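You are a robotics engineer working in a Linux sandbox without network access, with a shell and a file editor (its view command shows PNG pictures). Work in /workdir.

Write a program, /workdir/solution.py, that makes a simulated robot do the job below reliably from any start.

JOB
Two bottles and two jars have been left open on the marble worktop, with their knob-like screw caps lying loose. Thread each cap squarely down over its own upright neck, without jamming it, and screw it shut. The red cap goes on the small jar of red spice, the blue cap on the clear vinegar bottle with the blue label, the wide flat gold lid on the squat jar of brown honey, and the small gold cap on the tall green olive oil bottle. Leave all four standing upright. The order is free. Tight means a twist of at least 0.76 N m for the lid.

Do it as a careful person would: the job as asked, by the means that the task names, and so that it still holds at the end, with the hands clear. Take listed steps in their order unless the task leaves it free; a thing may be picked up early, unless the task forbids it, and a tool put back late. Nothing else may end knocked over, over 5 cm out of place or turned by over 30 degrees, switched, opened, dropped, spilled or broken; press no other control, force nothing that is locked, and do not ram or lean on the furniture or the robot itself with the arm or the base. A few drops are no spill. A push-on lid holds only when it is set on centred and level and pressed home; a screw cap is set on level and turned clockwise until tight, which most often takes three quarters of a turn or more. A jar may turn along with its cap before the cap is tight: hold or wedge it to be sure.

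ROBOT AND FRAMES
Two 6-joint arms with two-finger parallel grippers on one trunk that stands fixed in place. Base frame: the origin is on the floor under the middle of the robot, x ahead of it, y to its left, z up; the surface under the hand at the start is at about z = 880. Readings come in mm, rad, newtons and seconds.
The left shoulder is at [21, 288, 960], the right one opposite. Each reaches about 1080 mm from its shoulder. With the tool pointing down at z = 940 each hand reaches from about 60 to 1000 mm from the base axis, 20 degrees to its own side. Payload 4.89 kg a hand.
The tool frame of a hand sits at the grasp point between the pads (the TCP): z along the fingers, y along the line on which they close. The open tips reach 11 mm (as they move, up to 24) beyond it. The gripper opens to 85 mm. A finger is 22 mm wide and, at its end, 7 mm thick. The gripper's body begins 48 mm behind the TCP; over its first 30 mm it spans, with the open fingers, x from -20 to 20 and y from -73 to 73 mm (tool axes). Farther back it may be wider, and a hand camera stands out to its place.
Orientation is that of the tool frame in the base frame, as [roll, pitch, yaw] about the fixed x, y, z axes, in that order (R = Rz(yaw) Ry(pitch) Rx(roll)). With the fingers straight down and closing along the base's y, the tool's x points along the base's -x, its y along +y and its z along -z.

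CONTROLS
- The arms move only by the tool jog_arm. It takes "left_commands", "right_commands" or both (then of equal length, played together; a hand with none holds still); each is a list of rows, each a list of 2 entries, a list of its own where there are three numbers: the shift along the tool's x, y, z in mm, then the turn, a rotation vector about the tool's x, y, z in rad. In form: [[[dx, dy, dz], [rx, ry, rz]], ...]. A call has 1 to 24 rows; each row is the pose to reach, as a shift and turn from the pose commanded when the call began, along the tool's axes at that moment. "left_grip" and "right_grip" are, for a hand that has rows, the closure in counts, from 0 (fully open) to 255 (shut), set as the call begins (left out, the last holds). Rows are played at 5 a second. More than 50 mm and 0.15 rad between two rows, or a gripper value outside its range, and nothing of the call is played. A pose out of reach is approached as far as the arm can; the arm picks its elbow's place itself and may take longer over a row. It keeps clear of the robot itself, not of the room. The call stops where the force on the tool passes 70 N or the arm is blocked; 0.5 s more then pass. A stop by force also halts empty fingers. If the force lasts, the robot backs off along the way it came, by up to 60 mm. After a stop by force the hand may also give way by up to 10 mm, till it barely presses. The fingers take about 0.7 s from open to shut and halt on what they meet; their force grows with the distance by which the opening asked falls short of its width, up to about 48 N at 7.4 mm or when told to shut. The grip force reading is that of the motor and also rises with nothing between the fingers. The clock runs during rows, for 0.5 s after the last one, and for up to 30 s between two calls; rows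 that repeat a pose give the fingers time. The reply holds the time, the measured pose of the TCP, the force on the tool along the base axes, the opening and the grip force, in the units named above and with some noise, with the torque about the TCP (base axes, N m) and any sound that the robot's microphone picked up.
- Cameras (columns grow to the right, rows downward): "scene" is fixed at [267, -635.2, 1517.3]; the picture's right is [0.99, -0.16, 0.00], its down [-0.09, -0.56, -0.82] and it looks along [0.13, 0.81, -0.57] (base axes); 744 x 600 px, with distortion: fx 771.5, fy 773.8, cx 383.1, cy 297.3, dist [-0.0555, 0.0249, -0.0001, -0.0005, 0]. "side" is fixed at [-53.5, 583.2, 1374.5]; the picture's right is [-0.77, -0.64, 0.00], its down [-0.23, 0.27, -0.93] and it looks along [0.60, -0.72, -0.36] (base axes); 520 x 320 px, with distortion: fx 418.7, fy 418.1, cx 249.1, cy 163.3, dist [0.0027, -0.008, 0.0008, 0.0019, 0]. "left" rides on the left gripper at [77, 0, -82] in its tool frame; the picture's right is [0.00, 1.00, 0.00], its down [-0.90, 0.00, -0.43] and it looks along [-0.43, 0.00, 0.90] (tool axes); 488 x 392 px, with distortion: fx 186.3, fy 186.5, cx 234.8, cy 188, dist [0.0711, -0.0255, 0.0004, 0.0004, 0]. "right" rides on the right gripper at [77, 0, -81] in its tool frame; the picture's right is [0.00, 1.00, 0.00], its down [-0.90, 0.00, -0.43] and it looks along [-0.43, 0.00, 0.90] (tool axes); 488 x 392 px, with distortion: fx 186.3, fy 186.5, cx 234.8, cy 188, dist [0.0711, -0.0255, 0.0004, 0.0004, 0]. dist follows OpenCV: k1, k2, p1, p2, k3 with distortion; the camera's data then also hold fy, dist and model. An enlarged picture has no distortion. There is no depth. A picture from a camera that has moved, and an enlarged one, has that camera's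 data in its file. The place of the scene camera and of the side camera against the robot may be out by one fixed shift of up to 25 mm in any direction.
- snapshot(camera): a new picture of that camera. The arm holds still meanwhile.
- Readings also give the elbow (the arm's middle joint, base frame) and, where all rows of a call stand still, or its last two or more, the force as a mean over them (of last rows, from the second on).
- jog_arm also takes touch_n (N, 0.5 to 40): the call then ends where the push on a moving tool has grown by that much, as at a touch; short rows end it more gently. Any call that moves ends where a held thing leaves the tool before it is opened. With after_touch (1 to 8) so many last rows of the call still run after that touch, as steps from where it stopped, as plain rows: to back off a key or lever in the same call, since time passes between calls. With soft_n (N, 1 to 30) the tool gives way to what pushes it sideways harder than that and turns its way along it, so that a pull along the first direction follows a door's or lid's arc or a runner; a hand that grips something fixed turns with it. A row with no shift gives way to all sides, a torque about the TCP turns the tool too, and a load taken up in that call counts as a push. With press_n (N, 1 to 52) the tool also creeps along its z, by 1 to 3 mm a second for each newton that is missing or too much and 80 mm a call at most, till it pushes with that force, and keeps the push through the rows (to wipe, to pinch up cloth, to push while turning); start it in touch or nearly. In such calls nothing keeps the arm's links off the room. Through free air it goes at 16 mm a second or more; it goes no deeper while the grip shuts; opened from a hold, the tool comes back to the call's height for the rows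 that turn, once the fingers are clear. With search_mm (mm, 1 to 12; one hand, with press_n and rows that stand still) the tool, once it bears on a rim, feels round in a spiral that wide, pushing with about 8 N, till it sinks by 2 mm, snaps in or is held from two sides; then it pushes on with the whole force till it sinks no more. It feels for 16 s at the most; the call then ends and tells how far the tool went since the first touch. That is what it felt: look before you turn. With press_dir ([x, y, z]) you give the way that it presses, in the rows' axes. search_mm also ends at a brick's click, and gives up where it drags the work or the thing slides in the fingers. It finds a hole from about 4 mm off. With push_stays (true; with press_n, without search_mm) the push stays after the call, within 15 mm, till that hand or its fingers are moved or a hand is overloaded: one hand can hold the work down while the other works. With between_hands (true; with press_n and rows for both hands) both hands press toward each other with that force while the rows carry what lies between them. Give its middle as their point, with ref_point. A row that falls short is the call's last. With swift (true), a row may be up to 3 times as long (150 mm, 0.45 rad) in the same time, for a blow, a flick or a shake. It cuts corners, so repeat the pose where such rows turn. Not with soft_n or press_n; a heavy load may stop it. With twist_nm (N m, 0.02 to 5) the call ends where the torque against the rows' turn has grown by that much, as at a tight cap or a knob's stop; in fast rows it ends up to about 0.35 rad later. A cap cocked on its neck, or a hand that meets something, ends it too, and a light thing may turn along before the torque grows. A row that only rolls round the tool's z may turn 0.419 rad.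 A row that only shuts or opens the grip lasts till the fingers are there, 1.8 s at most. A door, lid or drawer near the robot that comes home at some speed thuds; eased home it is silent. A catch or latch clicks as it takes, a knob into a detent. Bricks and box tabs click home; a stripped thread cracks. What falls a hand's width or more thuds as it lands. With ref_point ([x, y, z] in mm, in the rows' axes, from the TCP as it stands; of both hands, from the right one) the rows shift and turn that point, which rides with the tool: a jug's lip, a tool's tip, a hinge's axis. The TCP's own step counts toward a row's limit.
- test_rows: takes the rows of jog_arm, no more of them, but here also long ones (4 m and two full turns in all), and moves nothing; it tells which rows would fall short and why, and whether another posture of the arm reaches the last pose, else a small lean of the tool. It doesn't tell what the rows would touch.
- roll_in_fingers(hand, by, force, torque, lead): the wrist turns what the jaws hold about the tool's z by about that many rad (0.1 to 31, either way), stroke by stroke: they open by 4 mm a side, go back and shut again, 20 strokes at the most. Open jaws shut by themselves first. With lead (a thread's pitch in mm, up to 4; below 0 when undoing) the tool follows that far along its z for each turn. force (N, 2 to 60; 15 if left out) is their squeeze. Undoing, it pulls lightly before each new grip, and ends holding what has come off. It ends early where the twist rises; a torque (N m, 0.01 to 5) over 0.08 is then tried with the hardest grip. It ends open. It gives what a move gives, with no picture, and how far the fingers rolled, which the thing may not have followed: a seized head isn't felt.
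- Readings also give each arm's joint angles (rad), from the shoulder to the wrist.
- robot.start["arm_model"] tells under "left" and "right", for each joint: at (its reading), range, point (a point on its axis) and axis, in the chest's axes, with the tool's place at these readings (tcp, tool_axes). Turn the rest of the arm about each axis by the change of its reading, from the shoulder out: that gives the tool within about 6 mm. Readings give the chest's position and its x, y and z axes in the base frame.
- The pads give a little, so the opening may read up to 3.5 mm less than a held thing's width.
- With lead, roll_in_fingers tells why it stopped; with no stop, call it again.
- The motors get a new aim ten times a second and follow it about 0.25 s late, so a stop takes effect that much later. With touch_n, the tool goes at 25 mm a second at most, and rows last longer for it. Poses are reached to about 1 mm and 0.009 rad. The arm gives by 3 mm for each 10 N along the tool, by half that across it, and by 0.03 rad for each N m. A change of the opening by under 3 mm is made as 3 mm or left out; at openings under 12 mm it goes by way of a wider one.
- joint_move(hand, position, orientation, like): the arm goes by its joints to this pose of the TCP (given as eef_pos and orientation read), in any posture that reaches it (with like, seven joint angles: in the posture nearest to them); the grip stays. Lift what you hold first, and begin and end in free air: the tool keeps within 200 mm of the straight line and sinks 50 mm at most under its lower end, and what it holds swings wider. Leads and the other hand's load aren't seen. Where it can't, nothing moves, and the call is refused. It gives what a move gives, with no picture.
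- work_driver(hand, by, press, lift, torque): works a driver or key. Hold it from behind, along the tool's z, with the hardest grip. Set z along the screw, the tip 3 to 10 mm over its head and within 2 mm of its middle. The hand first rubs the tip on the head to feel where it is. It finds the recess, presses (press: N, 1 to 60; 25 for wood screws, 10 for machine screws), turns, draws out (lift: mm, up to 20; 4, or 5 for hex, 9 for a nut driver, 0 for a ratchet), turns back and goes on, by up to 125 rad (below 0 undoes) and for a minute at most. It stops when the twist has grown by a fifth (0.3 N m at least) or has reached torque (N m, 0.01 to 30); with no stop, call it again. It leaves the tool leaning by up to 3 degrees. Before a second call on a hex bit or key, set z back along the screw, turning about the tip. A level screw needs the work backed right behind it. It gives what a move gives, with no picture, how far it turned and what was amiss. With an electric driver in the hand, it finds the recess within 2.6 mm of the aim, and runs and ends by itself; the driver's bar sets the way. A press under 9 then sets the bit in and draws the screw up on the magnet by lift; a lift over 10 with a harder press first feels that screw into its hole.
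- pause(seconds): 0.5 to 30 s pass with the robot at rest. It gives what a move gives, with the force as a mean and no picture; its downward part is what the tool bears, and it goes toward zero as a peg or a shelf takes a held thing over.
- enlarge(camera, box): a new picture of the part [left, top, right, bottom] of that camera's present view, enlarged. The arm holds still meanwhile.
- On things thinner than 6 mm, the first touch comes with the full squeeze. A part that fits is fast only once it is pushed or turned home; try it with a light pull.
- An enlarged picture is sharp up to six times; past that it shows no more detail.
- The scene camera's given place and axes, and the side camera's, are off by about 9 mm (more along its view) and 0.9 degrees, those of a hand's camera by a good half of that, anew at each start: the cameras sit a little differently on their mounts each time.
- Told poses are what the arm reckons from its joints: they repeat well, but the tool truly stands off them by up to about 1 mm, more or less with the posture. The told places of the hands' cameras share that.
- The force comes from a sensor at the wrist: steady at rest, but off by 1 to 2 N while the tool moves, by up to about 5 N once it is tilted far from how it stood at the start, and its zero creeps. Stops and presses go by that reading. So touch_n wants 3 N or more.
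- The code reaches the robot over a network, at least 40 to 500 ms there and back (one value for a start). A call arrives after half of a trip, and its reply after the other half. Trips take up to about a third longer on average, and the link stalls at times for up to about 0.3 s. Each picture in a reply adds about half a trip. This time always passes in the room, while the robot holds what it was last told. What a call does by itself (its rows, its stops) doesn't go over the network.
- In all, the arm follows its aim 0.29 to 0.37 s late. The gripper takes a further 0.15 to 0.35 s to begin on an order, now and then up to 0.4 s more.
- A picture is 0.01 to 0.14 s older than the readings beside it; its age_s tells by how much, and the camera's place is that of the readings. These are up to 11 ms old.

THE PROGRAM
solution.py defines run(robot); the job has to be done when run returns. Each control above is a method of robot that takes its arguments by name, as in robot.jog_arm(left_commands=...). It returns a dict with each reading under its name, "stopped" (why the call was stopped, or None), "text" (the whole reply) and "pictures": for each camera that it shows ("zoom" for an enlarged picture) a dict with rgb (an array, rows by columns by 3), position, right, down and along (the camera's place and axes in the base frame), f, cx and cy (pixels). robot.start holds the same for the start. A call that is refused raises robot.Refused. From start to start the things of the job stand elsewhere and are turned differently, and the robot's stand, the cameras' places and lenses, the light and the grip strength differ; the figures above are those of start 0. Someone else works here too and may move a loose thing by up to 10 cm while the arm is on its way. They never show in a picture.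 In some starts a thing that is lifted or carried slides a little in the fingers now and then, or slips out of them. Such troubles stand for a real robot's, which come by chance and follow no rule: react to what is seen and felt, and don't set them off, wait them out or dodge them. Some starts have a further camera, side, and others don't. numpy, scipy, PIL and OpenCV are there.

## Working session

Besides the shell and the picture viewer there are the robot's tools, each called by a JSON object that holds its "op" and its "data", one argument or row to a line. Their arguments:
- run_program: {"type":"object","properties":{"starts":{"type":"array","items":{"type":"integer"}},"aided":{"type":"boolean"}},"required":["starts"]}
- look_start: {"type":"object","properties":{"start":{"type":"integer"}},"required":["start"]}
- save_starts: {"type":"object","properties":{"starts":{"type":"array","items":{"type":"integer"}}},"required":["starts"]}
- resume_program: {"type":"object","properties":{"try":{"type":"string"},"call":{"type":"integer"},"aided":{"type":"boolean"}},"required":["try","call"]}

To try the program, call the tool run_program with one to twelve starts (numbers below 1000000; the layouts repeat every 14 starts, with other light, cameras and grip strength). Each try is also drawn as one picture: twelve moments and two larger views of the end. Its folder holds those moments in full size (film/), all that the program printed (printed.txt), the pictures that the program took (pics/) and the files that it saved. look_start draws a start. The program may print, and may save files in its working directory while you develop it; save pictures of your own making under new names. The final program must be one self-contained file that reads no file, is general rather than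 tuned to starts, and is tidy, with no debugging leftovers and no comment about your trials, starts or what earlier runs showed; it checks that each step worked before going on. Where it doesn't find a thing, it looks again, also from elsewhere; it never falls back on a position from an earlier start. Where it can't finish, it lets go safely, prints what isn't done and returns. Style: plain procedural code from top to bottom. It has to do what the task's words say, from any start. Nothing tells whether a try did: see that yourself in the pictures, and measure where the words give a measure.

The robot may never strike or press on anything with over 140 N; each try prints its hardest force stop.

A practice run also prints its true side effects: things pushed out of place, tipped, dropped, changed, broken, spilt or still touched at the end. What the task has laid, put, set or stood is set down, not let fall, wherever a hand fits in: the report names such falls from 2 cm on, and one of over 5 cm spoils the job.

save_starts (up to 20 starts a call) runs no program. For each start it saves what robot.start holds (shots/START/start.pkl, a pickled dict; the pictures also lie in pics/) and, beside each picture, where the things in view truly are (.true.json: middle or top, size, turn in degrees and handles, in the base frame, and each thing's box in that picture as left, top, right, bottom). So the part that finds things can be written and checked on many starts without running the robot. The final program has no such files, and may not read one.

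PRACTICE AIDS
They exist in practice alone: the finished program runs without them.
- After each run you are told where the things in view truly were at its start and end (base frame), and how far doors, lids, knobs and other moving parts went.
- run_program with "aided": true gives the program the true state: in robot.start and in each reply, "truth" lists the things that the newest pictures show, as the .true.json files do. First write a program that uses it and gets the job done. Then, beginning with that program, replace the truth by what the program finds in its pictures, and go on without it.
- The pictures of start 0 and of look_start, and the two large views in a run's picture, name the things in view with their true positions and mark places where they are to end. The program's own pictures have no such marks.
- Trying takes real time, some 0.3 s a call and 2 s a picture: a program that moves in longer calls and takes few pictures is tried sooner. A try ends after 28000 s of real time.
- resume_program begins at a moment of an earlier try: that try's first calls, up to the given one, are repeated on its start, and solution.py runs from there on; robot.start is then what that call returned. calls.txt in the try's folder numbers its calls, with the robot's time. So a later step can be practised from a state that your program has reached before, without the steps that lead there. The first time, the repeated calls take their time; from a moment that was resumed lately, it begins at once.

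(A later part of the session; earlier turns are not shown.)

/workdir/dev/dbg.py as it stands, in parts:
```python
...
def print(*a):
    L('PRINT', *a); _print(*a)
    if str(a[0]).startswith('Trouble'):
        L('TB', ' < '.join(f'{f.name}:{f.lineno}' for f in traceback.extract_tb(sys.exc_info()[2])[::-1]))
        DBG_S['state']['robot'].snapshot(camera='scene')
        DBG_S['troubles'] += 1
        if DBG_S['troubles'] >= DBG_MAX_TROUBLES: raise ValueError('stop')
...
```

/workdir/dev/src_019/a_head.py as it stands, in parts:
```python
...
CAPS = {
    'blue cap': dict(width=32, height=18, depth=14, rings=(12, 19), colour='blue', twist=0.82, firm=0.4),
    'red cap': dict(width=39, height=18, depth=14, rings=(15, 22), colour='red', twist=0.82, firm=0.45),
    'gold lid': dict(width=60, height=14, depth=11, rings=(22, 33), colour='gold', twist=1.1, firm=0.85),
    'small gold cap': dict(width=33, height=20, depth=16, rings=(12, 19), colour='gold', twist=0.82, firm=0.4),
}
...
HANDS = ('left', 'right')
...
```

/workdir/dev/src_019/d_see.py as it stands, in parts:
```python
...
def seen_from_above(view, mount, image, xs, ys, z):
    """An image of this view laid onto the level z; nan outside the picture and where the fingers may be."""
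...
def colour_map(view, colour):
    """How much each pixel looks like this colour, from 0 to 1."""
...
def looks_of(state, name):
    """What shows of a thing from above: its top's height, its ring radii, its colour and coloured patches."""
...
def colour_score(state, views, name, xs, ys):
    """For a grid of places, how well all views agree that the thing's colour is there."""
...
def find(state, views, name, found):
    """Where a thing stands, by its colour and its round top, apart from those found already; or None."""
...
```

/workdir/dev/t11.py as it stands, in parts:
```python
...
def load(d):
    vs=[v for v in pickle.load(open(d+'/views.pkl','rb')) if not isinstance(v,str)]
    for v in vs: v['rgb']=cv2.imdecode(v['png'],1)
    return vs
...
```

```bash
cd /workdir; grep "^RES" runs/025_start29/log.txt | cut -c1-330; tail -40 runs/025_start29/log.txt | cut -c1-260
```

```text
RES vinegar bottle (0, 0) moved [-0.  0.] h1 -11.3 F [0.4, 0.6, 5.7] T [ 0.    0.04 -0.01] h2 None 
RES vinegar bottle (1.2, 0) moved [0.4 1.3] h1 0.1 F [0.1, -0.2, 5.8] T [0.01 0.09 0.02] h2 0.8631794915677347 ['the right tool went since the first touch: [0.7, 6.0, 0.6]']
RES vinegar bottle (-2, 0) moved [0.  0.1] h1 -0.1 F [1.0, 0.6, 7.3] T [ 0.   -0.08  0.03] h2 0.6631794915679166 ['the right tool went since the first touch: [0.8, 6.1, 0.8]']
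RES vinegar bottle (0, 2) moved [ 0.2 -0. ] h1 -0.2 F [0.1, 0.0, 6.1] T [-0.02  0.07  0.  ] h2 0.6631794915679166 ['the right tool went since the first touch: [0.9, 5.5, 0.7]']
RES vinegar bottle (0, -3) moved [-0.2 -0.2] h1 0.1 F [0.2, -0.3, 6.1] T [0.11 0.08 0.02] h2 0.7631794915678256 ['the right tool went since the first touch: [-6.0, 1.0, 0.6]']
RES vinegar bottle (3, 0) moved [0.1 0.5] h1 -0.1 F [0.1, -0.6, 7.5] T [0.07 0.14 0.01] h2 0.7631794915678256 ['the right tool went since the first touch: [0.7, 5.9, 0.7]']
RES vinegar bottle (0, 0) moved [-0.  -0.4] h1 -11.5 F [-0.1, -1.1, 5.7] T [0.12 0.08 0.  ] h2 None 
RES spice jar (0, 0) moved [ 0.  -0.3] h1 -11.1 F [-1.0, -0.7, 5.7] T [0.   0.06 0.01] h2 None 
C 135 340.8 glide   (l F1 g85) R[521.9, -357.3, 1146.7] y0.81 F[-0.1, -0.1, 0.3] T0.01 g31.1/42 blue!(522,-357,1130,67,0) 
C 136 342.2 settle/glide   (l F1 g85) R[521.4, -356.2, 1146.6] y0.82 F[0.3, -0.5, 0.3] T0.01 g31.1/42 blue:(521,-356,1130,68,0) 
C 137 343.6 settle/glide   (l F0 g85) R[521.2, -356.2, 1147.8] y0.81 F[0.1, 0.0, 0.2] T0.0 g31.1/42 blue:(521,-356,1131,67,0) 
C 138 345.0 settle/glide   (l F0 g85) R[521.7, -357.0, 1147.5] y0.81 F[0.3, -0.1, 0.3] T-0.01 g31.1/43 blue:(522,-357,1130,67,0) 
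C 139 347.7 sink/press {'press_n': 6}  (l F1 g85) R[521.8, -357.1, 1131.6] y0.81 F[0.2, -0.3, 0.9] T0.01 g31.1/42 blue!(522,-357,1115,67,0) 
C 140 350.3 sink/press {'press_n': 6}  (l F1 g85) R[521.5, -357.4, 1127.7] y0.81 F[-0.4, -0.9, 5.4] T0.0 g31.1/42 bottle of:(521,-358,997,-21,0) blue:(521,-357,1111,67,0) 
C 141 352.9 sink/press {'press_n': 6}  (l F0 g85) R[521.3, -357.5, 1127.7] y0.81 F[-0.1, -1.1, 5.7] T0.0 g31.1/41  
RES vinegar bottle (0, 0) moved [-0.  -0.4] h1 -11.5 F [-0.1, -1.1, 5.7] T [0.12 0.08 0.  ] h2 None 
C 142 355.0 grip {'right_grip': 122}  (l F1 g85) R[521.2, -357.6, 1127.7] y0.81 F[0.3, -0.2, 0.7] T0.0 g44.4/0 bottle of:(521,-358,996,-21,0) blue:(521,-358,1110,67,0) 
C 143 356.6 rise/glide   (l F1 g85) R[521.1, -357.4, 1161.8] y0.81 F[0.3, -0.2, -0.3] T-0.02 g44.4/0  
C 144 358.4 sight/travel   (l F1 g85) R[470.5, -405.5, 1215.8] y0.81 F[0.2, 0.0, 0.1] T0.0 g44.4/0  
C 145 359.8 sight/settle/glide   (l F1 g85) R[470.4, -405.7, 1216.6] y0.81 F[0.2, 0.0, 0.2] T0.0 g44.4/0  
C 146 361.2 sight/settle/glide   (l F1 g85) R[469.5, -406.0, 1216.4] y0.81 F[0.7, -0.5, 0.2] T0.01 g44.4/0  
C 147 362.6 sight/settle/glide   (l F1 g85) R[470.3, -405.5, 1217.4] y0.81 F[0.4, -0.4, 0.2] T0.01 g44.4/0  
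C 148 None sight/picture {'camera': 'right'}   
SIGHT [ 520.6 -357.2] [-0.9 -0.7] 0.59
C 149 368.2 rest/travel   (l F1 g85) R[388.2, -542.0, 1330.1] y-3.14 F[0.0, 0.4, -0.1] T0.0 g44.4/0  
C 150 372.6 pick_cap/sight/travel   (l F1 g85) R[391.4, 7.4, 995.5] y-1.83 F[0.5, -0.6, 0.1] T0.01 g44.4/0  
C 151 373.9 pick_cap/sight/settle/glide   (l F1 g85) R[392.6, 7.8, 995.8] y-1.83 F[-0.1, -0.3, 0.4] T0.01 g44.4/0  
C 152 None pick_cap/sight/picture {'camera': 'right'}   
SIGHT [369.9 -59.9] [-0.7  0.1] 0.59
C 153 376.9 pick_cap/come_down/travel {'right_grip': 89}  (l F1 g85) R[370.1, -60.1, 940.4] y-1.93 F[0.4, -0.2, 0.4] T0.0 g55.1/0  
C 154 380.5 pick_cap/come_down/glide {'touch_n': 5}  (l F1 g85) R[370.6, -59.6, 906.2] y-1.93 F[0.2, -0.5, 0.6] T0.0 g55.1/0  
C 155 383.0 pick_cap/shut_on/grip {'right_grip': 255}  (l F0 g85) R[370.6, -59.6, 906.3] y-1.93 F[0.2, -0.4, 0.5] T0.0 g38.9/41  
C 156 384.6 pick_cap/rise/glide   (l F0 g85) R[370.5, -59.7, 950.0] y-1.93 F[0.6, -0.5, -0.1] T0.0 g38.9/41 red!(370,-60,933,90,0) 
C 157 388.4 sight/travel   (l F0 g85) R[504.5, -93.9, 1076.4] y-2.20 F[0.0, -0.3, 0.2] T0.01 g38.9/42 red!(504,-94,1059,75,0) silicone =(855,-30,886,-89,0) 
C 158 389.8 sight/settle/glide   (l F1 g85) R[503.5, -93.2, 1077.5] y-2.20 F[0.5, -0.4, 0.2] T0.0 g38.9/42 red:(503,-94,1060,75,0) 
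C 159 391.3 sight/settle/glide   (l F1 g85) R[503.4, -93.5, 1076.4] y-2.20 F[0.5, -0.3, 0.4] T0.0 g38.9/42 red:(503,-94,1059,75,0) 
C 160 None sight/picture {'camera': 'right'}   
SIGHT [ 459.1 -149.2] [ 0.  -0.3] 0.78
C 161 394.2 travel   (l F1 g85) R[458.8, -148.7, 1035.2] y-2.34 F[0.3, 0.0, 0.6] T0.02 g38.9/41 red!(459,-149,1018,67,0) 
C 162 396.0 glide   (l F0 g85) R[459.4, -149.7, 1013.3] y-2.34 F[0.4, -0.5, 0.4] T0.01 g38.9/41 red!(459,-150,996,67,0) 
C 163 398.7 sink/press {'press_n': 6}  (l F1 g85) R[459.2, -149.8, 998.8] y-2.34 F[0.2, -0.5, 0.7] T0.02 g38.9/42 red!(459,-150,982,67,0) 
C 164 401.3 sink/press {'press_n': 6}  (l F1 g85) R[459.2, -149.2, 994.4] y-2.34 F[-0.9, -0.7, 5.5] T0.01 g38.9/41 red:(459,-149,977,67,0) 
C 165 403.9 sink/press {'press_n': 6}  (l F1 g85) R[459.2, -149.2, 994.4] y-2.34 F[-1.0, -0.7, 5.7] T0.01 g38.9/41  
RES spice jar (0, 0) moved [ 0.  -0.3] h1 -11.1 F [-1.0, -0.7, 5.7] T [0.   0.06 0.01] h2 None 
C 166 406.9 glide   (l F0 g85) R[458.9, -149.2, 1026.9] y-2.34 F[0.2, -0.5, -1.2] T0.0 g38.9/41 spice jar!(459,-149,962,146,0) red!(459,-150,1010,67,0) 
C 167 409.3 sight/travel   (l F1 g85) R[511.0, -100.3, 1076.4] y-2.34 F[0.0, -0.1, -1.3] T-0.01 g38.9/41 spice jar!(511,-101,1012,146,0) red!(511,-101,1059,67,0) garlic pr=(839,-279,916,0,0) 
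C 168 None sight/picture {'camera': 'right'}   
SIGHT [ 454.5 -155.3] [-4.6 -6. ] 0.04
```

```bash
cd /workdir/dev; cat slides.py; python3 slides.py 2>&1 | tail -60 | cut -c1-220
```

```text
import re,sys,glob,numpy as np
for d in sys.argv[1:]:
    out=[]; cur=None
    for l in open(d+'/log.txt'):
        if 'pick_cap/rise' in l or 'seat_cap/travel' in l or 'seat_cap/glide' in l:
            m=re.search(r'[LR]\[([-\d.]+), ([-\d.]+), ([-\d.]+)\] y([-\d.]+)',l); t=re.search(r'(blue|red|gold|LID|lid\?\[60.0)!\(([-\d,]+)\)',l)
            if not t: continue
            p=np.array([float(x) for x in m.groups()[:3]]); y=float(m.group(4)); c=np.array([float(x) for x in t.group(2).split(',')])
            o=c[:3]-p; ox=o[0]*np.cos(y)+o[1]*np.sin(y); oy=o[0]*np.sin(y)-o[1]*np.cos(y)
            s=f'({ox:.0f},{oy:.0f},{-o[2]:.0f},t{c[4]:.0f})'
            if 'pick_cap' in l: out.append(' | '+t.group(1)[:4]+s)
            elif 'glide' in l: out.append('>'+s)
    print(d[4:],''.join(out))
```

```bash
cd /workdir; sed -n '/^C 24[4-9] /p;/^C 25[0-6] /p' runs/018_start14/log.txt | cut -c1-280; echo; sed -n '/^C 23[5-9] /p;/^C 24[0-6] /p' runs/018_start24/log.txt | cut -c1-280
```

```text
C 244 481.4 hold_vessel/grip {'right_grip': 56}  (l F1 g32) R[519.8, 176.1, 1041.4] y1.22 F[-0.1, -1.5, 0.5] T0.07 g66.8/0 
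C 245 483.5 hold_vessel/shut_on/grip {'right_grip': 255}  (l F1 g32) R[519.6, 176.1, 1041.4] y1.22 F[0.4, -1.2, 0.5] T0.13 g61.5/35 
C 246 484.9 seat_cap/sight/travel   L[559.0, 116.0, 1250.5] y2.10 F[0.3, -0.3, 0.2] T-0.01 g32.3/35 (r F3 g62) gold:(558,117,1234,5,0) 
C 247 486.2 seat_cap/sight/settle/glide   L[560.2, 115.6, 1250.5] y2.10 F[-0.2, 0.2, 0.4] T-0.01 g32.3/34 (r F2 g62) gold:(560,117,1234,5,0) 
C 248 None seat_cap/sight/picture {'camera': 'left'}  
C 249 489.1 seat_cap/travel   L[522.2, 183.1, 1232.6] y3.00 F[0.1, -0.2, 0.1] T0.0 g32.3/35 (r F1 g62) gold!(521,184,1218,56,0) 
C 250 491.0 seat_cap/glide   L[522.2, 183.1, 1202.7] y3.00 F[-0.3, 0.0, 0.4] T0.0 g32.3/34 (r F1 g62) gold!(521,184,1188,56,0) 
C 251 495.0 seat_cap/press {'press_n': 6}  L[522.0, 183.0, 1190.0] y3.00 F[0.2, -0.1, 0.8] T0.0 g32.3/35 (r F3 g62) gold!(521,183,1175,56,0) 
C 252 513.2 seat_cap/press {'press_n': 8, 'search_mm': 7}  L[522.6, 188.3, 1179.9] y3.00 F[-1.5, -9.1, 6.9] T-0.02 g32.3/35 (r F8 g62) olive oil:(522,186,1024,-110,1) gold!(522,188,1165,57,1) ['the left tool went since the first touch: [0.3, 5.7, 0.4]']
C 253 515.7 screw_down/regrip/grip {'left_grip': 120}  L[522.3, 187.2, 1179.8] y3.00 F[-0.2, 0.7, 0.2] T-0.01 g45.6/0 (r F1 g62) olive oil:(522,183,1024,-110,0) gold:(522,183,1165,57,0) 
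C 254 519.1 screw_down/regrip   L[522.6, 186.1, 1178.3] y-1.89 F[0.1, 0.5, 0.1] T0.0 g45.6/0 (r F1 g62) 
C 255 520.3 screw_down/regrip/settle/glide   L[522.8, 182.6, 1180.3] y-1.89 F[-0.2, 0.2, 0.4] T-0.02 g45.6/0 (r F0 g62) 
C 256 521.6 screw_down/regrip/settle/glide   L[521.7, 182.2, 1179.4] y-1.89 F[-0.7, 0.3, 0.6] T-0.01 g45.6/0 (r F1 g62) 

C 235 489.5 seat_cap/sight/settle/glide   L[444.9, -94.5, 1057.3] y2.88 F[-1.0, 0.1, 0.3] T-0.01 g38.7/47 (r F1 g42) red:(445,-95,1041,90,0) 
C 236 None seat_cap/sight/picture {'camera': 'left'}  
C 237 492.3 seat_cap/travel   L[375.7, -76.0, 1043.8] y2.44 F[-0.9, -0.7, 0.0] T0.0 g38.7/47 (r F1 g42) red!(376,-76,1027,65,0) 
C 238 494.1 seat_cap/glide   L[375.4, -75.8, 1013.8] y2.44 F[-0.3, 0.2, 0.1] T-0.01 g38.7/46 (r F1 g42) red!(375,-76,997,64,0) 
C 239 495.5 seat_cap/settle/glide   L[375.4, -75.7, 1013.7] y2.44 F[-0.6, -0.2, 0.2] T0.0 g38.7/47 (r F1 g42) 
C 240 496.8 seat_cap/settle/glide   L[376.5, -76.4, 1012.8] y2.44 F[-0.1, 0.5, 0.6] T0.0 g38.7/47 (r F1 g42) red:(376,-76,996,64,0) 
C 241 498.2 seat_cap/settle/glide   L[375.2, -75.6, 1013.9] y2.45 F[-0.2, 0.1, 0.4] T0.0 g38.7/47 (r F1 g42) red:(375,-76,997,65,0) 
C 242 502.4 seat_cap/press {'press_n': 6}  L[375.6, -75.8, 1003.3] y2.44 F[-0.6, 0.3, 0.9] T-0.01 g38.7/47 (r F1 g42) red!(375,-76,986,65,0) 
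C 243 520.5 seat_cap/press {'press_n': 8, 'search_mm': 7}  L[375.8, -75.6, 994.1] y2.42 F[-1.7, -1.7, 4.7] T0.03 g38.7/46 (r F3 g42) spice jar:(376,-76,930,161,0) red!(376,-76,977,63,0) ['the left tool went since the first touch: [0.1, 0.1, -0.1]']
C 244 522.5 screw_down/regrip/grip {'left_grip': 102}  L[375.7, -75.6, 994.2] y2.42 F[-0.9, -0.4, 0.1] T-0.01 g51.5/0 (r F1 g42) spice jar:(375,-76,930,161,0) red:(375,-76,978,63,0) 
C 245 526.0 screw_down/regrip   L[376.2, -75.2, 992.3] y-2.45 F[-0.4, 0.2, -0.1] T-0.01 g51.5/0 (r F1 g42) 
C 246 527.4 screw_down/regrip/settle/glide   L[375.7, -75.6, 993.0] y-2.45 F[0.0, 0.3, -0.2] T-0.01 g51.5/0 (r F1 g42) 
```

```bash
cd /workdir; python3 dev/slides.py runs/017* runs/018* runs/019* 2>&1 | cut -c1-220
```

```text
/017_start3 
/017_start4 
/017_start5 
/018_start14  | blue(-1,-0,18,t0)>(-0,0,15,t0) | red(0,-0,17,t0)>(0,0,13,t1) | gold(2,1,17,t0)>(1,1,15,t0) | lid?(0,-0,16,t0)>(-0,0,15,t0)
/018_start15  | blue(0,1,17,t0)>(-0,0,18,t0) | red(-0,-0,17,t0)>(0,1,16,t0) | gold(-0,-0,16,t0)>(0,0,16,t0) | lid?(-0,0,14,t0)>(-1,0,14,t0)
/018_start18  | blue(0,0,17,t0)>(0,0,17,t0) | blue(1,0,18,t0)>(0,-0,18,t0) | red(-0,-0,17,t0)>(-0,-0,17,t0) | gold(0,1,17,t0)>(-0,-0,17,t0) | lid?(-0,-0,15,t0)>(1,-0,14,t1) | lid?(0,0,15,t0)>(0,0,15,t0)
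/018_start19  | blue(0,-0,18,t0)>(0,-0,12,t0) | red(0,0,17,t0)>(0,0,11,t1)
/018_start20  | blue(1,-0,17,t0)>(0,-0,17,t0)
/018_start21  | blue(-0,-0,18,t0)>(0,0,17,t0) | red(-0,-0,17,t0)>(-1,-0,17,t0) | gold(-0,0,16,t0)>(-0,0,16,t0) | lid?(0,0,16,t0)>(0,-0,16,t0)
/018_start22  | blue(-1,-0,19,t0)>(-0,0,19,t1) | red(-0,-0,17,t0) | red(0,0,18,t0)>(-0,0,18,t1) | red(1,0,18,t0)>(0,1,18,t0) | gold(1,-1,17,t0)
/018_start23  | blue(-1,-1,18,t0)>(0,-0,17,t0) | red(0,-0,16,t0)>(0,-0,17,t0) | gold(-0,0,17,t0)>(0,-0,18,t0) | lid?(1,-0,15,t0)>(0,-0,16,t0)
/018_start24  | blue(-1,0,17,t0) | blue(-0,0,18,t0)>(-0,0,13,t1) | red(-0,-0,16,t0)>(0,-0,17,t0) | gold(0,0,16,t0)>(0,-0,9,t0) | lid?(-0,0,15,t0)>(-0,0,15,t0)
/018_start25  | blue(0,-0,18,t0)>(0,-0,19,t0) | blue(-0,-0,18,t0)>(-0,-0,18,t0) | blue(-0,0,19,t0)>(0,0,18,t0) | red(-1,-1,18,t0)>(0,0,18,t1) | gold(-1,1,17,t0)>(-1,1,17,t0)
/018_start26  | blue(-1,-0,17,t0)>(0,-1,18,t0) | red(-0,-1,17,t0)>(0,0,17,t0) | gold(0,-0,16,t0)>(1,-1,16,t0)
/018_start27  | blue(-1,-0,19,t0)>(-1,-1,19,t0) | red(-0,0,18,t0)>(0,-0,18,t0) | gold(0,-1,18,t0)>(0,0,17,t0) | lid?(-0,-1,16,t0)>(2,-0,16,t1)
/019_start28 
/019_start29 
/019_start31 
/019_start32 
/019_start33 
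/019_start34 
/019_start35 
```

```bash
cd /workdir/dev; grep -h "^TOP" ../runs/01[789]*/log.txt | awk '{print $2}' | sort -n | tr '\n' ' '; echo; cat > t12.py <<'EOF'
from t11 import *
import t11
for d in ('/workdir/runs/023_start29','/workdir/runs/024_start29','/workdir/runs/024_start32','/workdir/runs/022_start29','/workdir/runs/021_start29'):
    try: raw=pickle.load(open(d+'/views.pkl','rb'))
    except Exception as e: print(d,e); continue
    print(d,[v if isinstance(v,str) else v['caller'][:4]+v['caller'][-1] for v in raw])
EOF
python3 t12.py
```

```text
1.9 1.9 2.0 2.0 2.1 2.1 2.2 2.4 2.4 2.6 2.6 2.6 2.6 2.6 2.6 2.8 2.8 2.9 2.9 2.9 2.9 2.9 3.0 3.0 3.0 3.1 3.2 3.2 3.3 3.3 3.3 3.3 3.3 3.4 3.4 3.5 3.5 3.6 3.6 3.6 3.6 3.6 3.6 3.7 3.7 3.8 4.0 4.4 4.6 4.7 4.7 4.9 5.0 5.4 5.4 5.5 5.7 5.7 5.8 6.6 7.1 7.3 7.8 8.3 8.4 8.6 9.0 10.5 11.2 11.4 12.2 12.2 13.4 13.7 14.2 14.7 15.0 15.8 16.4 16.9 17.4 17.7 17.8 18.4 18.6 18.8 18.9 19.7 20.1 
/workdir/runs/023_start29 [Errno 2] No such file or directory: '/workdir/runs/023_start29/views.pkl'
/workdir/runs/024_start29 ['lookh', 'lookh', 'lookh', 'lookh', 'lookh', 'lookh', 'lookh', 'lookh', 'lookh', 'lookh', 'lookh', 'lookh', 'lookh', 'lookh', 'lookh', 'lookh', 'lookh', 'lookh', 'lookh', 'lookh', 'inverted', 'looks', 'looks', 'looks', 'looks', 'lookh', 'lookh', 'lookh', 'lookh', 'lookh', 'lookh']
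/workdir/runs/024_start32 [Errno 2] No such file or directory: '/workdir/runs/024_start32/views.pkl'
/workdir/runs/022_start29 [Errno 2] No such file or directory: '/workdir/runs/022_start29/views.pkl'
/workdir/runs/021_start29 [Errno 2] No such file or directory: '/workdir/runs/021_start29/views.pkl'
```

```bash
cd /workdir; grep "^TOP" runs/019*/log.txt | awk '{print $2}' | tr '\n' ' '; echo; ls runs/023_start29/pics | tail -60 | tr '\n' ' '; cat runs/023_start29/pics/143_zoom.json; cd dev; cat > t12.py <<'EOF'
from t11 import *
vs=load('/workdir/runs/024_start29')
v=vs[-1]; st=dict(mount=v['mount'],table=v['table'],capped=set(),carried={})
_rs=ring_search
def ring_search(*a):
    out=_rs(*a); print('    ',out[0].round(0),round(out[1],2)); return out
import t11; t11.ring_search=ring_search
for tag,views in (('up',vs[14:20]),('inv',vs[-6:])):
    xs, ys = np.arange(200, 720, 4.0), np.arange(-620, 560, 4.0)
    for cap in CAPS:
        sc=colour_score(st,views,cap,xs,ys); xy=v['place'][cap]
        near=np.hypot(xs[:,None]-xy[0],ys-xy[1])<12
        print(tag,cap,xy.round(),'colour here',sc[near].max().round(2),'elsewhere',sc[np.hypot(xs[:,None]-xy[0],ys-xy[1])>40].max().round(2), find(st,views,cap,{}))
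im=np.hstack([cv2.resize(x['rgb'][:,:,::-1],None,fx=0.6,fy=0.6) for x in vs[-10:-6]]); cv2.imwrite('/tmp/inv.png',im); print(im.shape)
EOF
python3 t12.py
```

```text
3.0 2.9 2.9 3.6 3.2 3.4 3.4 3.3 2.2 2.4 2.9 2.6 3.1 3.0 2.8 2.0 2.0 1.9 2.1 3.6 2.8 3.7 2.9 2.4 2.6 2.6 2.6 
020_zoom.json 020_zoom.png 021_zoom.json 021_zoom.png 024_zoom.json 024_zoom.png 025_zoom.json 025_zoom.png 029_zoom.json 029_zoom.png 030_zoom.json 030_zoom.png 032_zoom.json 032_zoom.png 034_zoom.json 034_zoom.png 036_zoom.json 036_zoom.png 037_zoom.json 037_zoom.png 045_zoom.json 045_zoom.png 048_zoom.json 048_zoom.png 052_zoom.json 052_zoom.png 058_zoom.json 058_zoom.png 064_zoom.json 064_zoom.png 065_zoom.json 065_zoom.png 067_zoom.json 067_zoom.png 068_zoom.json 068_zoom.png 071_zoom.json 071_zoom.png 072_zoom.json 072_zoom.png 143_zoom.json 143_zoom.png 149_zoom.json 149_zoom.png 153_zoom.json 153_zoom.png 155_zoom.json 155_zoom.png 160_zoom.json 160_zoom.png 161_zoom.json 161_zoom.png 163_zoom.json 163_zoom.png 164_zoom.json 164_zoom.png 166_zoom.json 166_zoom.png 167_zoom.json 167_zoom.png {"position": [363.1, -200.5, 1077.0], "right": [0.4989, 0.8667, 0.0044], "down": [0.7809, -0.4518, 0.4313], "along": [0.3757, -0.2117, -0.9023], "f": 566.7, "cx": 244.1, "cy": 457.2, "age_s": 0.028}     [ 371. -200.] 0.78
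     [ 521. -369.] 0.12
     [ 370. -200.] 0.31
     [ 594. -465.] 0.12
up blue cap [ 371. -200.] colour here 0.86 elsewhere 0.29 [ 370.55 -200.01]
     [371. -60.] 0.85
     [ 462. -156.] 0.25
     [ 693. -348.] 0.54
     [370. -48.] 0.3
up red cap [371. -60.] colour here 0.88 elsewhere 0.6 [370.67 -60.07]
     [380.  50.] 0.76
     [373. 172.] 0.24
     [382.  50.] 0.57
     [382.  43.] 0.5
up gold lid [380.  50.] colour here 0.88 elsewhere 0.52 [380.03  50.19]
     [380. 170.] 0.76
     [381.  48.] 0.27
     [380.  50.] 0.31
     [379.  50.] 0.28
up small gold cap [380. 170.] colour here 0.84 elsewhere 0.43 [380.42 170.21]
     [ 371. -200.] 0.84
     [ 521. -374.] 0.11
     [ 595. -461.] 0.06
     [ 369. -201.] 0.03
inv blue cap [ 371. -200.] colour here 0.88 elsewhere 0.29 [ 370.94 -199.84]
     [371. -60.] 0.86
     [ 461. -155.] 0.24
     [ 691. -348.] 0.5
     [ 698. -295.] 0.5
inv red cap [371. -60.] colour here 0.87 elsewhere 0.6 [371.12 -59.63]
     [380.  50.] 0.76
     [383.  50.] 0.58
     [381.  43.] 0.47
     [378.  66.] 0.21
inv gold lid [380.  50.] colour here 0.88 elsewhere 0.29 [380.46  49.8 ]
     [380. 171.] 0.69
     [377.  52.] 0.27
     [384.  55.] 0.25
     [379.  47.] 0.25
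inv small gold cap [380. 170.] colour here 0.44 elsewhere 0.4 [379.91 171.21]
(235, 1172, 3)
```

```bash
cd /workdir; python3 - <<'EOF'
import cv2,numpy as np
a=cv2.imread('/tmp/inv.png')
e=np.hstack([cv2.resize(cv2.imread(f'runs/023_start29/pics/{n}_zoom.png'),None,fx=0.6,fy=0.6) for n in (143,149,153,155)])
s=np.hstack([cv2.resize(cv2.imread(f'runs/023_start29/pics/{n}_zoom.png'),(586,470)) for n in (161,163)])
cv2.imwrite('/tmp/v.png',np.vstack([a,e,s]))
EOF
```

```text
(no output)
```

View /tmp/v.png

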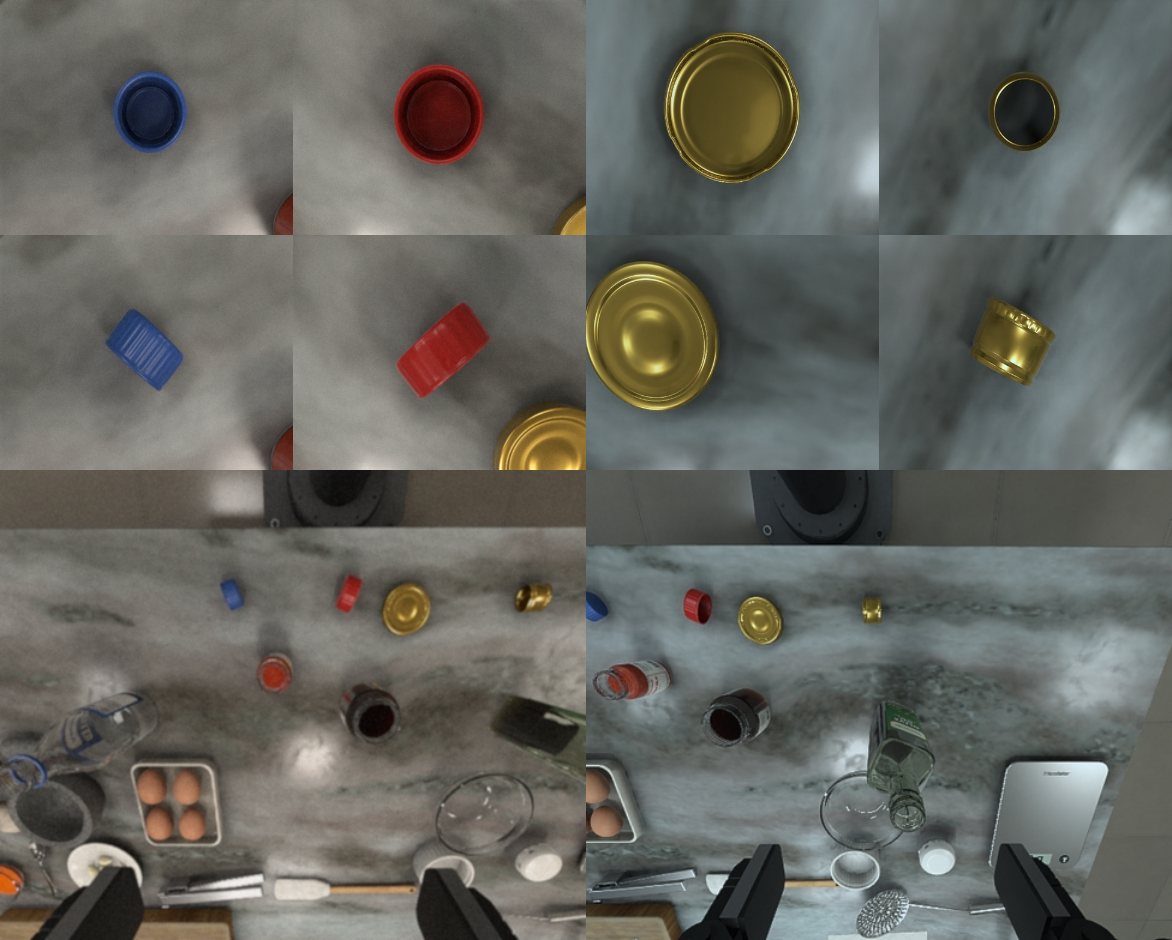

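```bash
cd /workdir/dev; grep "MOUNT\|TRIM" ../runs/023_start29/log.txt; cat > t13.py <<'EOF'
from t11 import *
import json
v0=load('/workdir/runs/024_start29')[-1]; st=dict(mount=v0['mount'],table=v0['table'],capped=set(),carried={})
def jv(n,hand):
    j=json.load(open(f'/workdir/runs/023_start29/pics/{n}_zoom.json')); j['rgb']=cv2.imread(f'/workdir/runs/023_start29/pics/{n}_zoom.png')[:,:,::-1].copy()
    j['axes']=Rotation.from_matrix(np.column_stack([j['right'],j['down'],j['along']])).as_matrix(); j['position']=np.array(j['position']); j['hand']=hand
    return j
views=[jv(n,h) for n,h in zip((160,161,163,164,166,167),HANDS*3)]
xs, ys = np.arange(200, 720, 4.0), np.arange(-620, 560, 4.0)
for cap,n,h in (('blue cap',143,'right'),('red cap',149,'right'),('small gold cap',155,'left')):
    sc=colour_score(st,views,cap,xs,ys); xy=v0['place'][cap]
    near=np.hypot(xs[:,None]-xy[0],ys-xy[1])<16
    top,rings=looks_of(st,cap)[:2]
    print(cap,xy.round(),'colour here',sc[near].max().round(2),'elsewhere',sc[np.hypot(xs[:,None]-xy[0],ys-xy[1])>40].max().round(2), ring_search(st,views,xy,895,rings,12,0.8), find(st,views,cap,{}))
    v=jv(n,h); print('   sight',ring_search(st,[v],xy,895,rings,12,0.25))
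    span=np.arange(-45,45,0.5)
    flat=seen_from_above(v,st['mount'][h],colour_map(v,CAPS[cap]['colour']),xy[0]+span,xy[1]+span,880+CAPS[cap]['width']*0.6)
    _,labels,stats,_=cv2.connectedComponentsWithStats((flat>0.4).astype(np.uint8))
    pts=span[np.argwhere(labels==1+stats[1:,4].argmax())]+xy
    print('   rect',cv2.minAreaRect(pts.astype(np.float32)))
EOF
python3 t13.py; grep -o "\(blue\|red\|gold\)[!:]([-0-9,]*)" ../runs/023_start29/log.txt | tail -12; python3 - <<'EOF'
import json,glob
for n in [0,1,3,4,5,6,7,8,9,10,11,12,13]:
    th={}
    for f in glob.glob(f'/workdir/shots/{n}/pics/*.true.json'):
        for t in json.load(open(f))['things']: th[t['name']+str(t.get('centre'))]=t
    lid=[t['centre'][0] for t in th.values() if t['name']=='lid']
    ves=[t['centre'][0] for t in th.values() if t['name'] in('spice jar','honey jar','bottle of white vinegar','olive oil bottle')]
    oth=sorted((t['centre'][0],t['centre'][1],t['name']) for t in th.values() if 'centre' in t and t['name'] not in('lid','spice jar','honey jar','bottle of white vinegar','olive oil bottle'))
    print(n,lid,sorted(ves),oth[:3])
EOF
```

```text
MOUNT [ -4.0914  -1.5706 -13.1312  -0.0034   0.0045   0.0022   0.4839]
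MOUNT [ 4.0025 -1.1542 17.7052  0.0016  0.0013 -0.0027 -0.0101]
blue cap [ 371. -200.] colour here 0.88 elsewhere 0.29 (array([ 373.29, -199.91]), np.float64(0.553617978989977)) [ 373.5  -199.91]
   sight (array([ 371.45, -202.94]), np.float64(0.18414256239604937))
   rect ((372.1071472167969, -200.53054809570312), (31.013181686401367, 19.650224685668945), 19.98310661315918)
red cap [371. -60.] colour here 0.88 elsewhere 0.6 (array([372.75, -56.38]), np.float64(0.5105073381056624)) [373.08 -56.36]
   sight (array([371.74, -53.97]), np.float64(0.17786516708000857))
   rect ((371.9956359863281, -58.126773834228516), (19.896997451782227, 37.86281204223633), 69.44395446777344)
small gold cap [380. 170.] colour here 0.84 elsewhere 0.41 (array([376.31, 167.68]), np.float64(0.4497595497694483)) [377.63 166.82]
   sight (array([377.05, 166.37]), np.float64(0.25701369425414455))
   rect ((377.40625, 166.22103881835938), (29.25497055053711, 25.34562110900879), 2.4895529747009277)
red:(370,-59,900,159,90)
gold:(381,170,890,90,0)
gold!(380,170,920,90,0)
gold:(380,171,916,0,90)
gold:(381,170,916,3,90)
gold:(380,171,916,1,90)
gold!(380,171,896,2,90)
gold:(375,170,896,3,90)
blue:(371,-200,896,21,90)
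blue!(370,-200,926,21,90)
blue!(371,-201,910,-48,179)
blue!(371,-200,889,-48,179)
0 [370.0] [447.0, 492.0, 522.0, 536.0] []
1 [380.0, 380.0, 370.0, 370.0] [459.0, 511.0, 521.0, 529.0] []
3 [380.0, 380.0, 370.0, 370.0] [448.0, 499.0, 513.0, 526.0] []
4 [380.0, 380.0] [442.0, 449.0, 474.0, 494.0] []
5 [320.0, 320.0] [425.0, 438.0, 442.0, 494.0] [(580.0, -241.0, 'egg')]
6 [330.0, 330.0, 320.0] [411.0, 425.0, 441.0, 496.0] [(610.0, 155.0, 'glass scraps bowl')]
7 [380.0, 380.0, 370.0, 370.0] [420.0, 478.0, 509.0, 512.0] []
8 [330.0, 320.0, 330.0, 320.0] [416.0, 417.0, 437.0, 481.0] [(610.0, 155.0, 'glass scraps bowl')]
9 [370.0, 370.0, 380.0] [437.0, 470.0, 471.0, 504.0] []
10 [320.0, 330.0, 330.0, 320.0] [375.0, 404.0, 457.0, 469.0] [(580.0, -241.0, 'egg')]
11 [330.0, 330.0, 320.0] [316.0, 326.0, 422.0, 442.0] [(610.0, 155.0, 'glass scraps bowl')]
12 [320.0, 320.0, 330.0, 330.0] [397.0, 434.0, 479.0, 500.0] []
13 [330.0, 330.0, 320.0, 320.0] [305.0, 422.0, 444.0, 446.0] [(610.0, 205.0, 'glass scraps bowl')]
```

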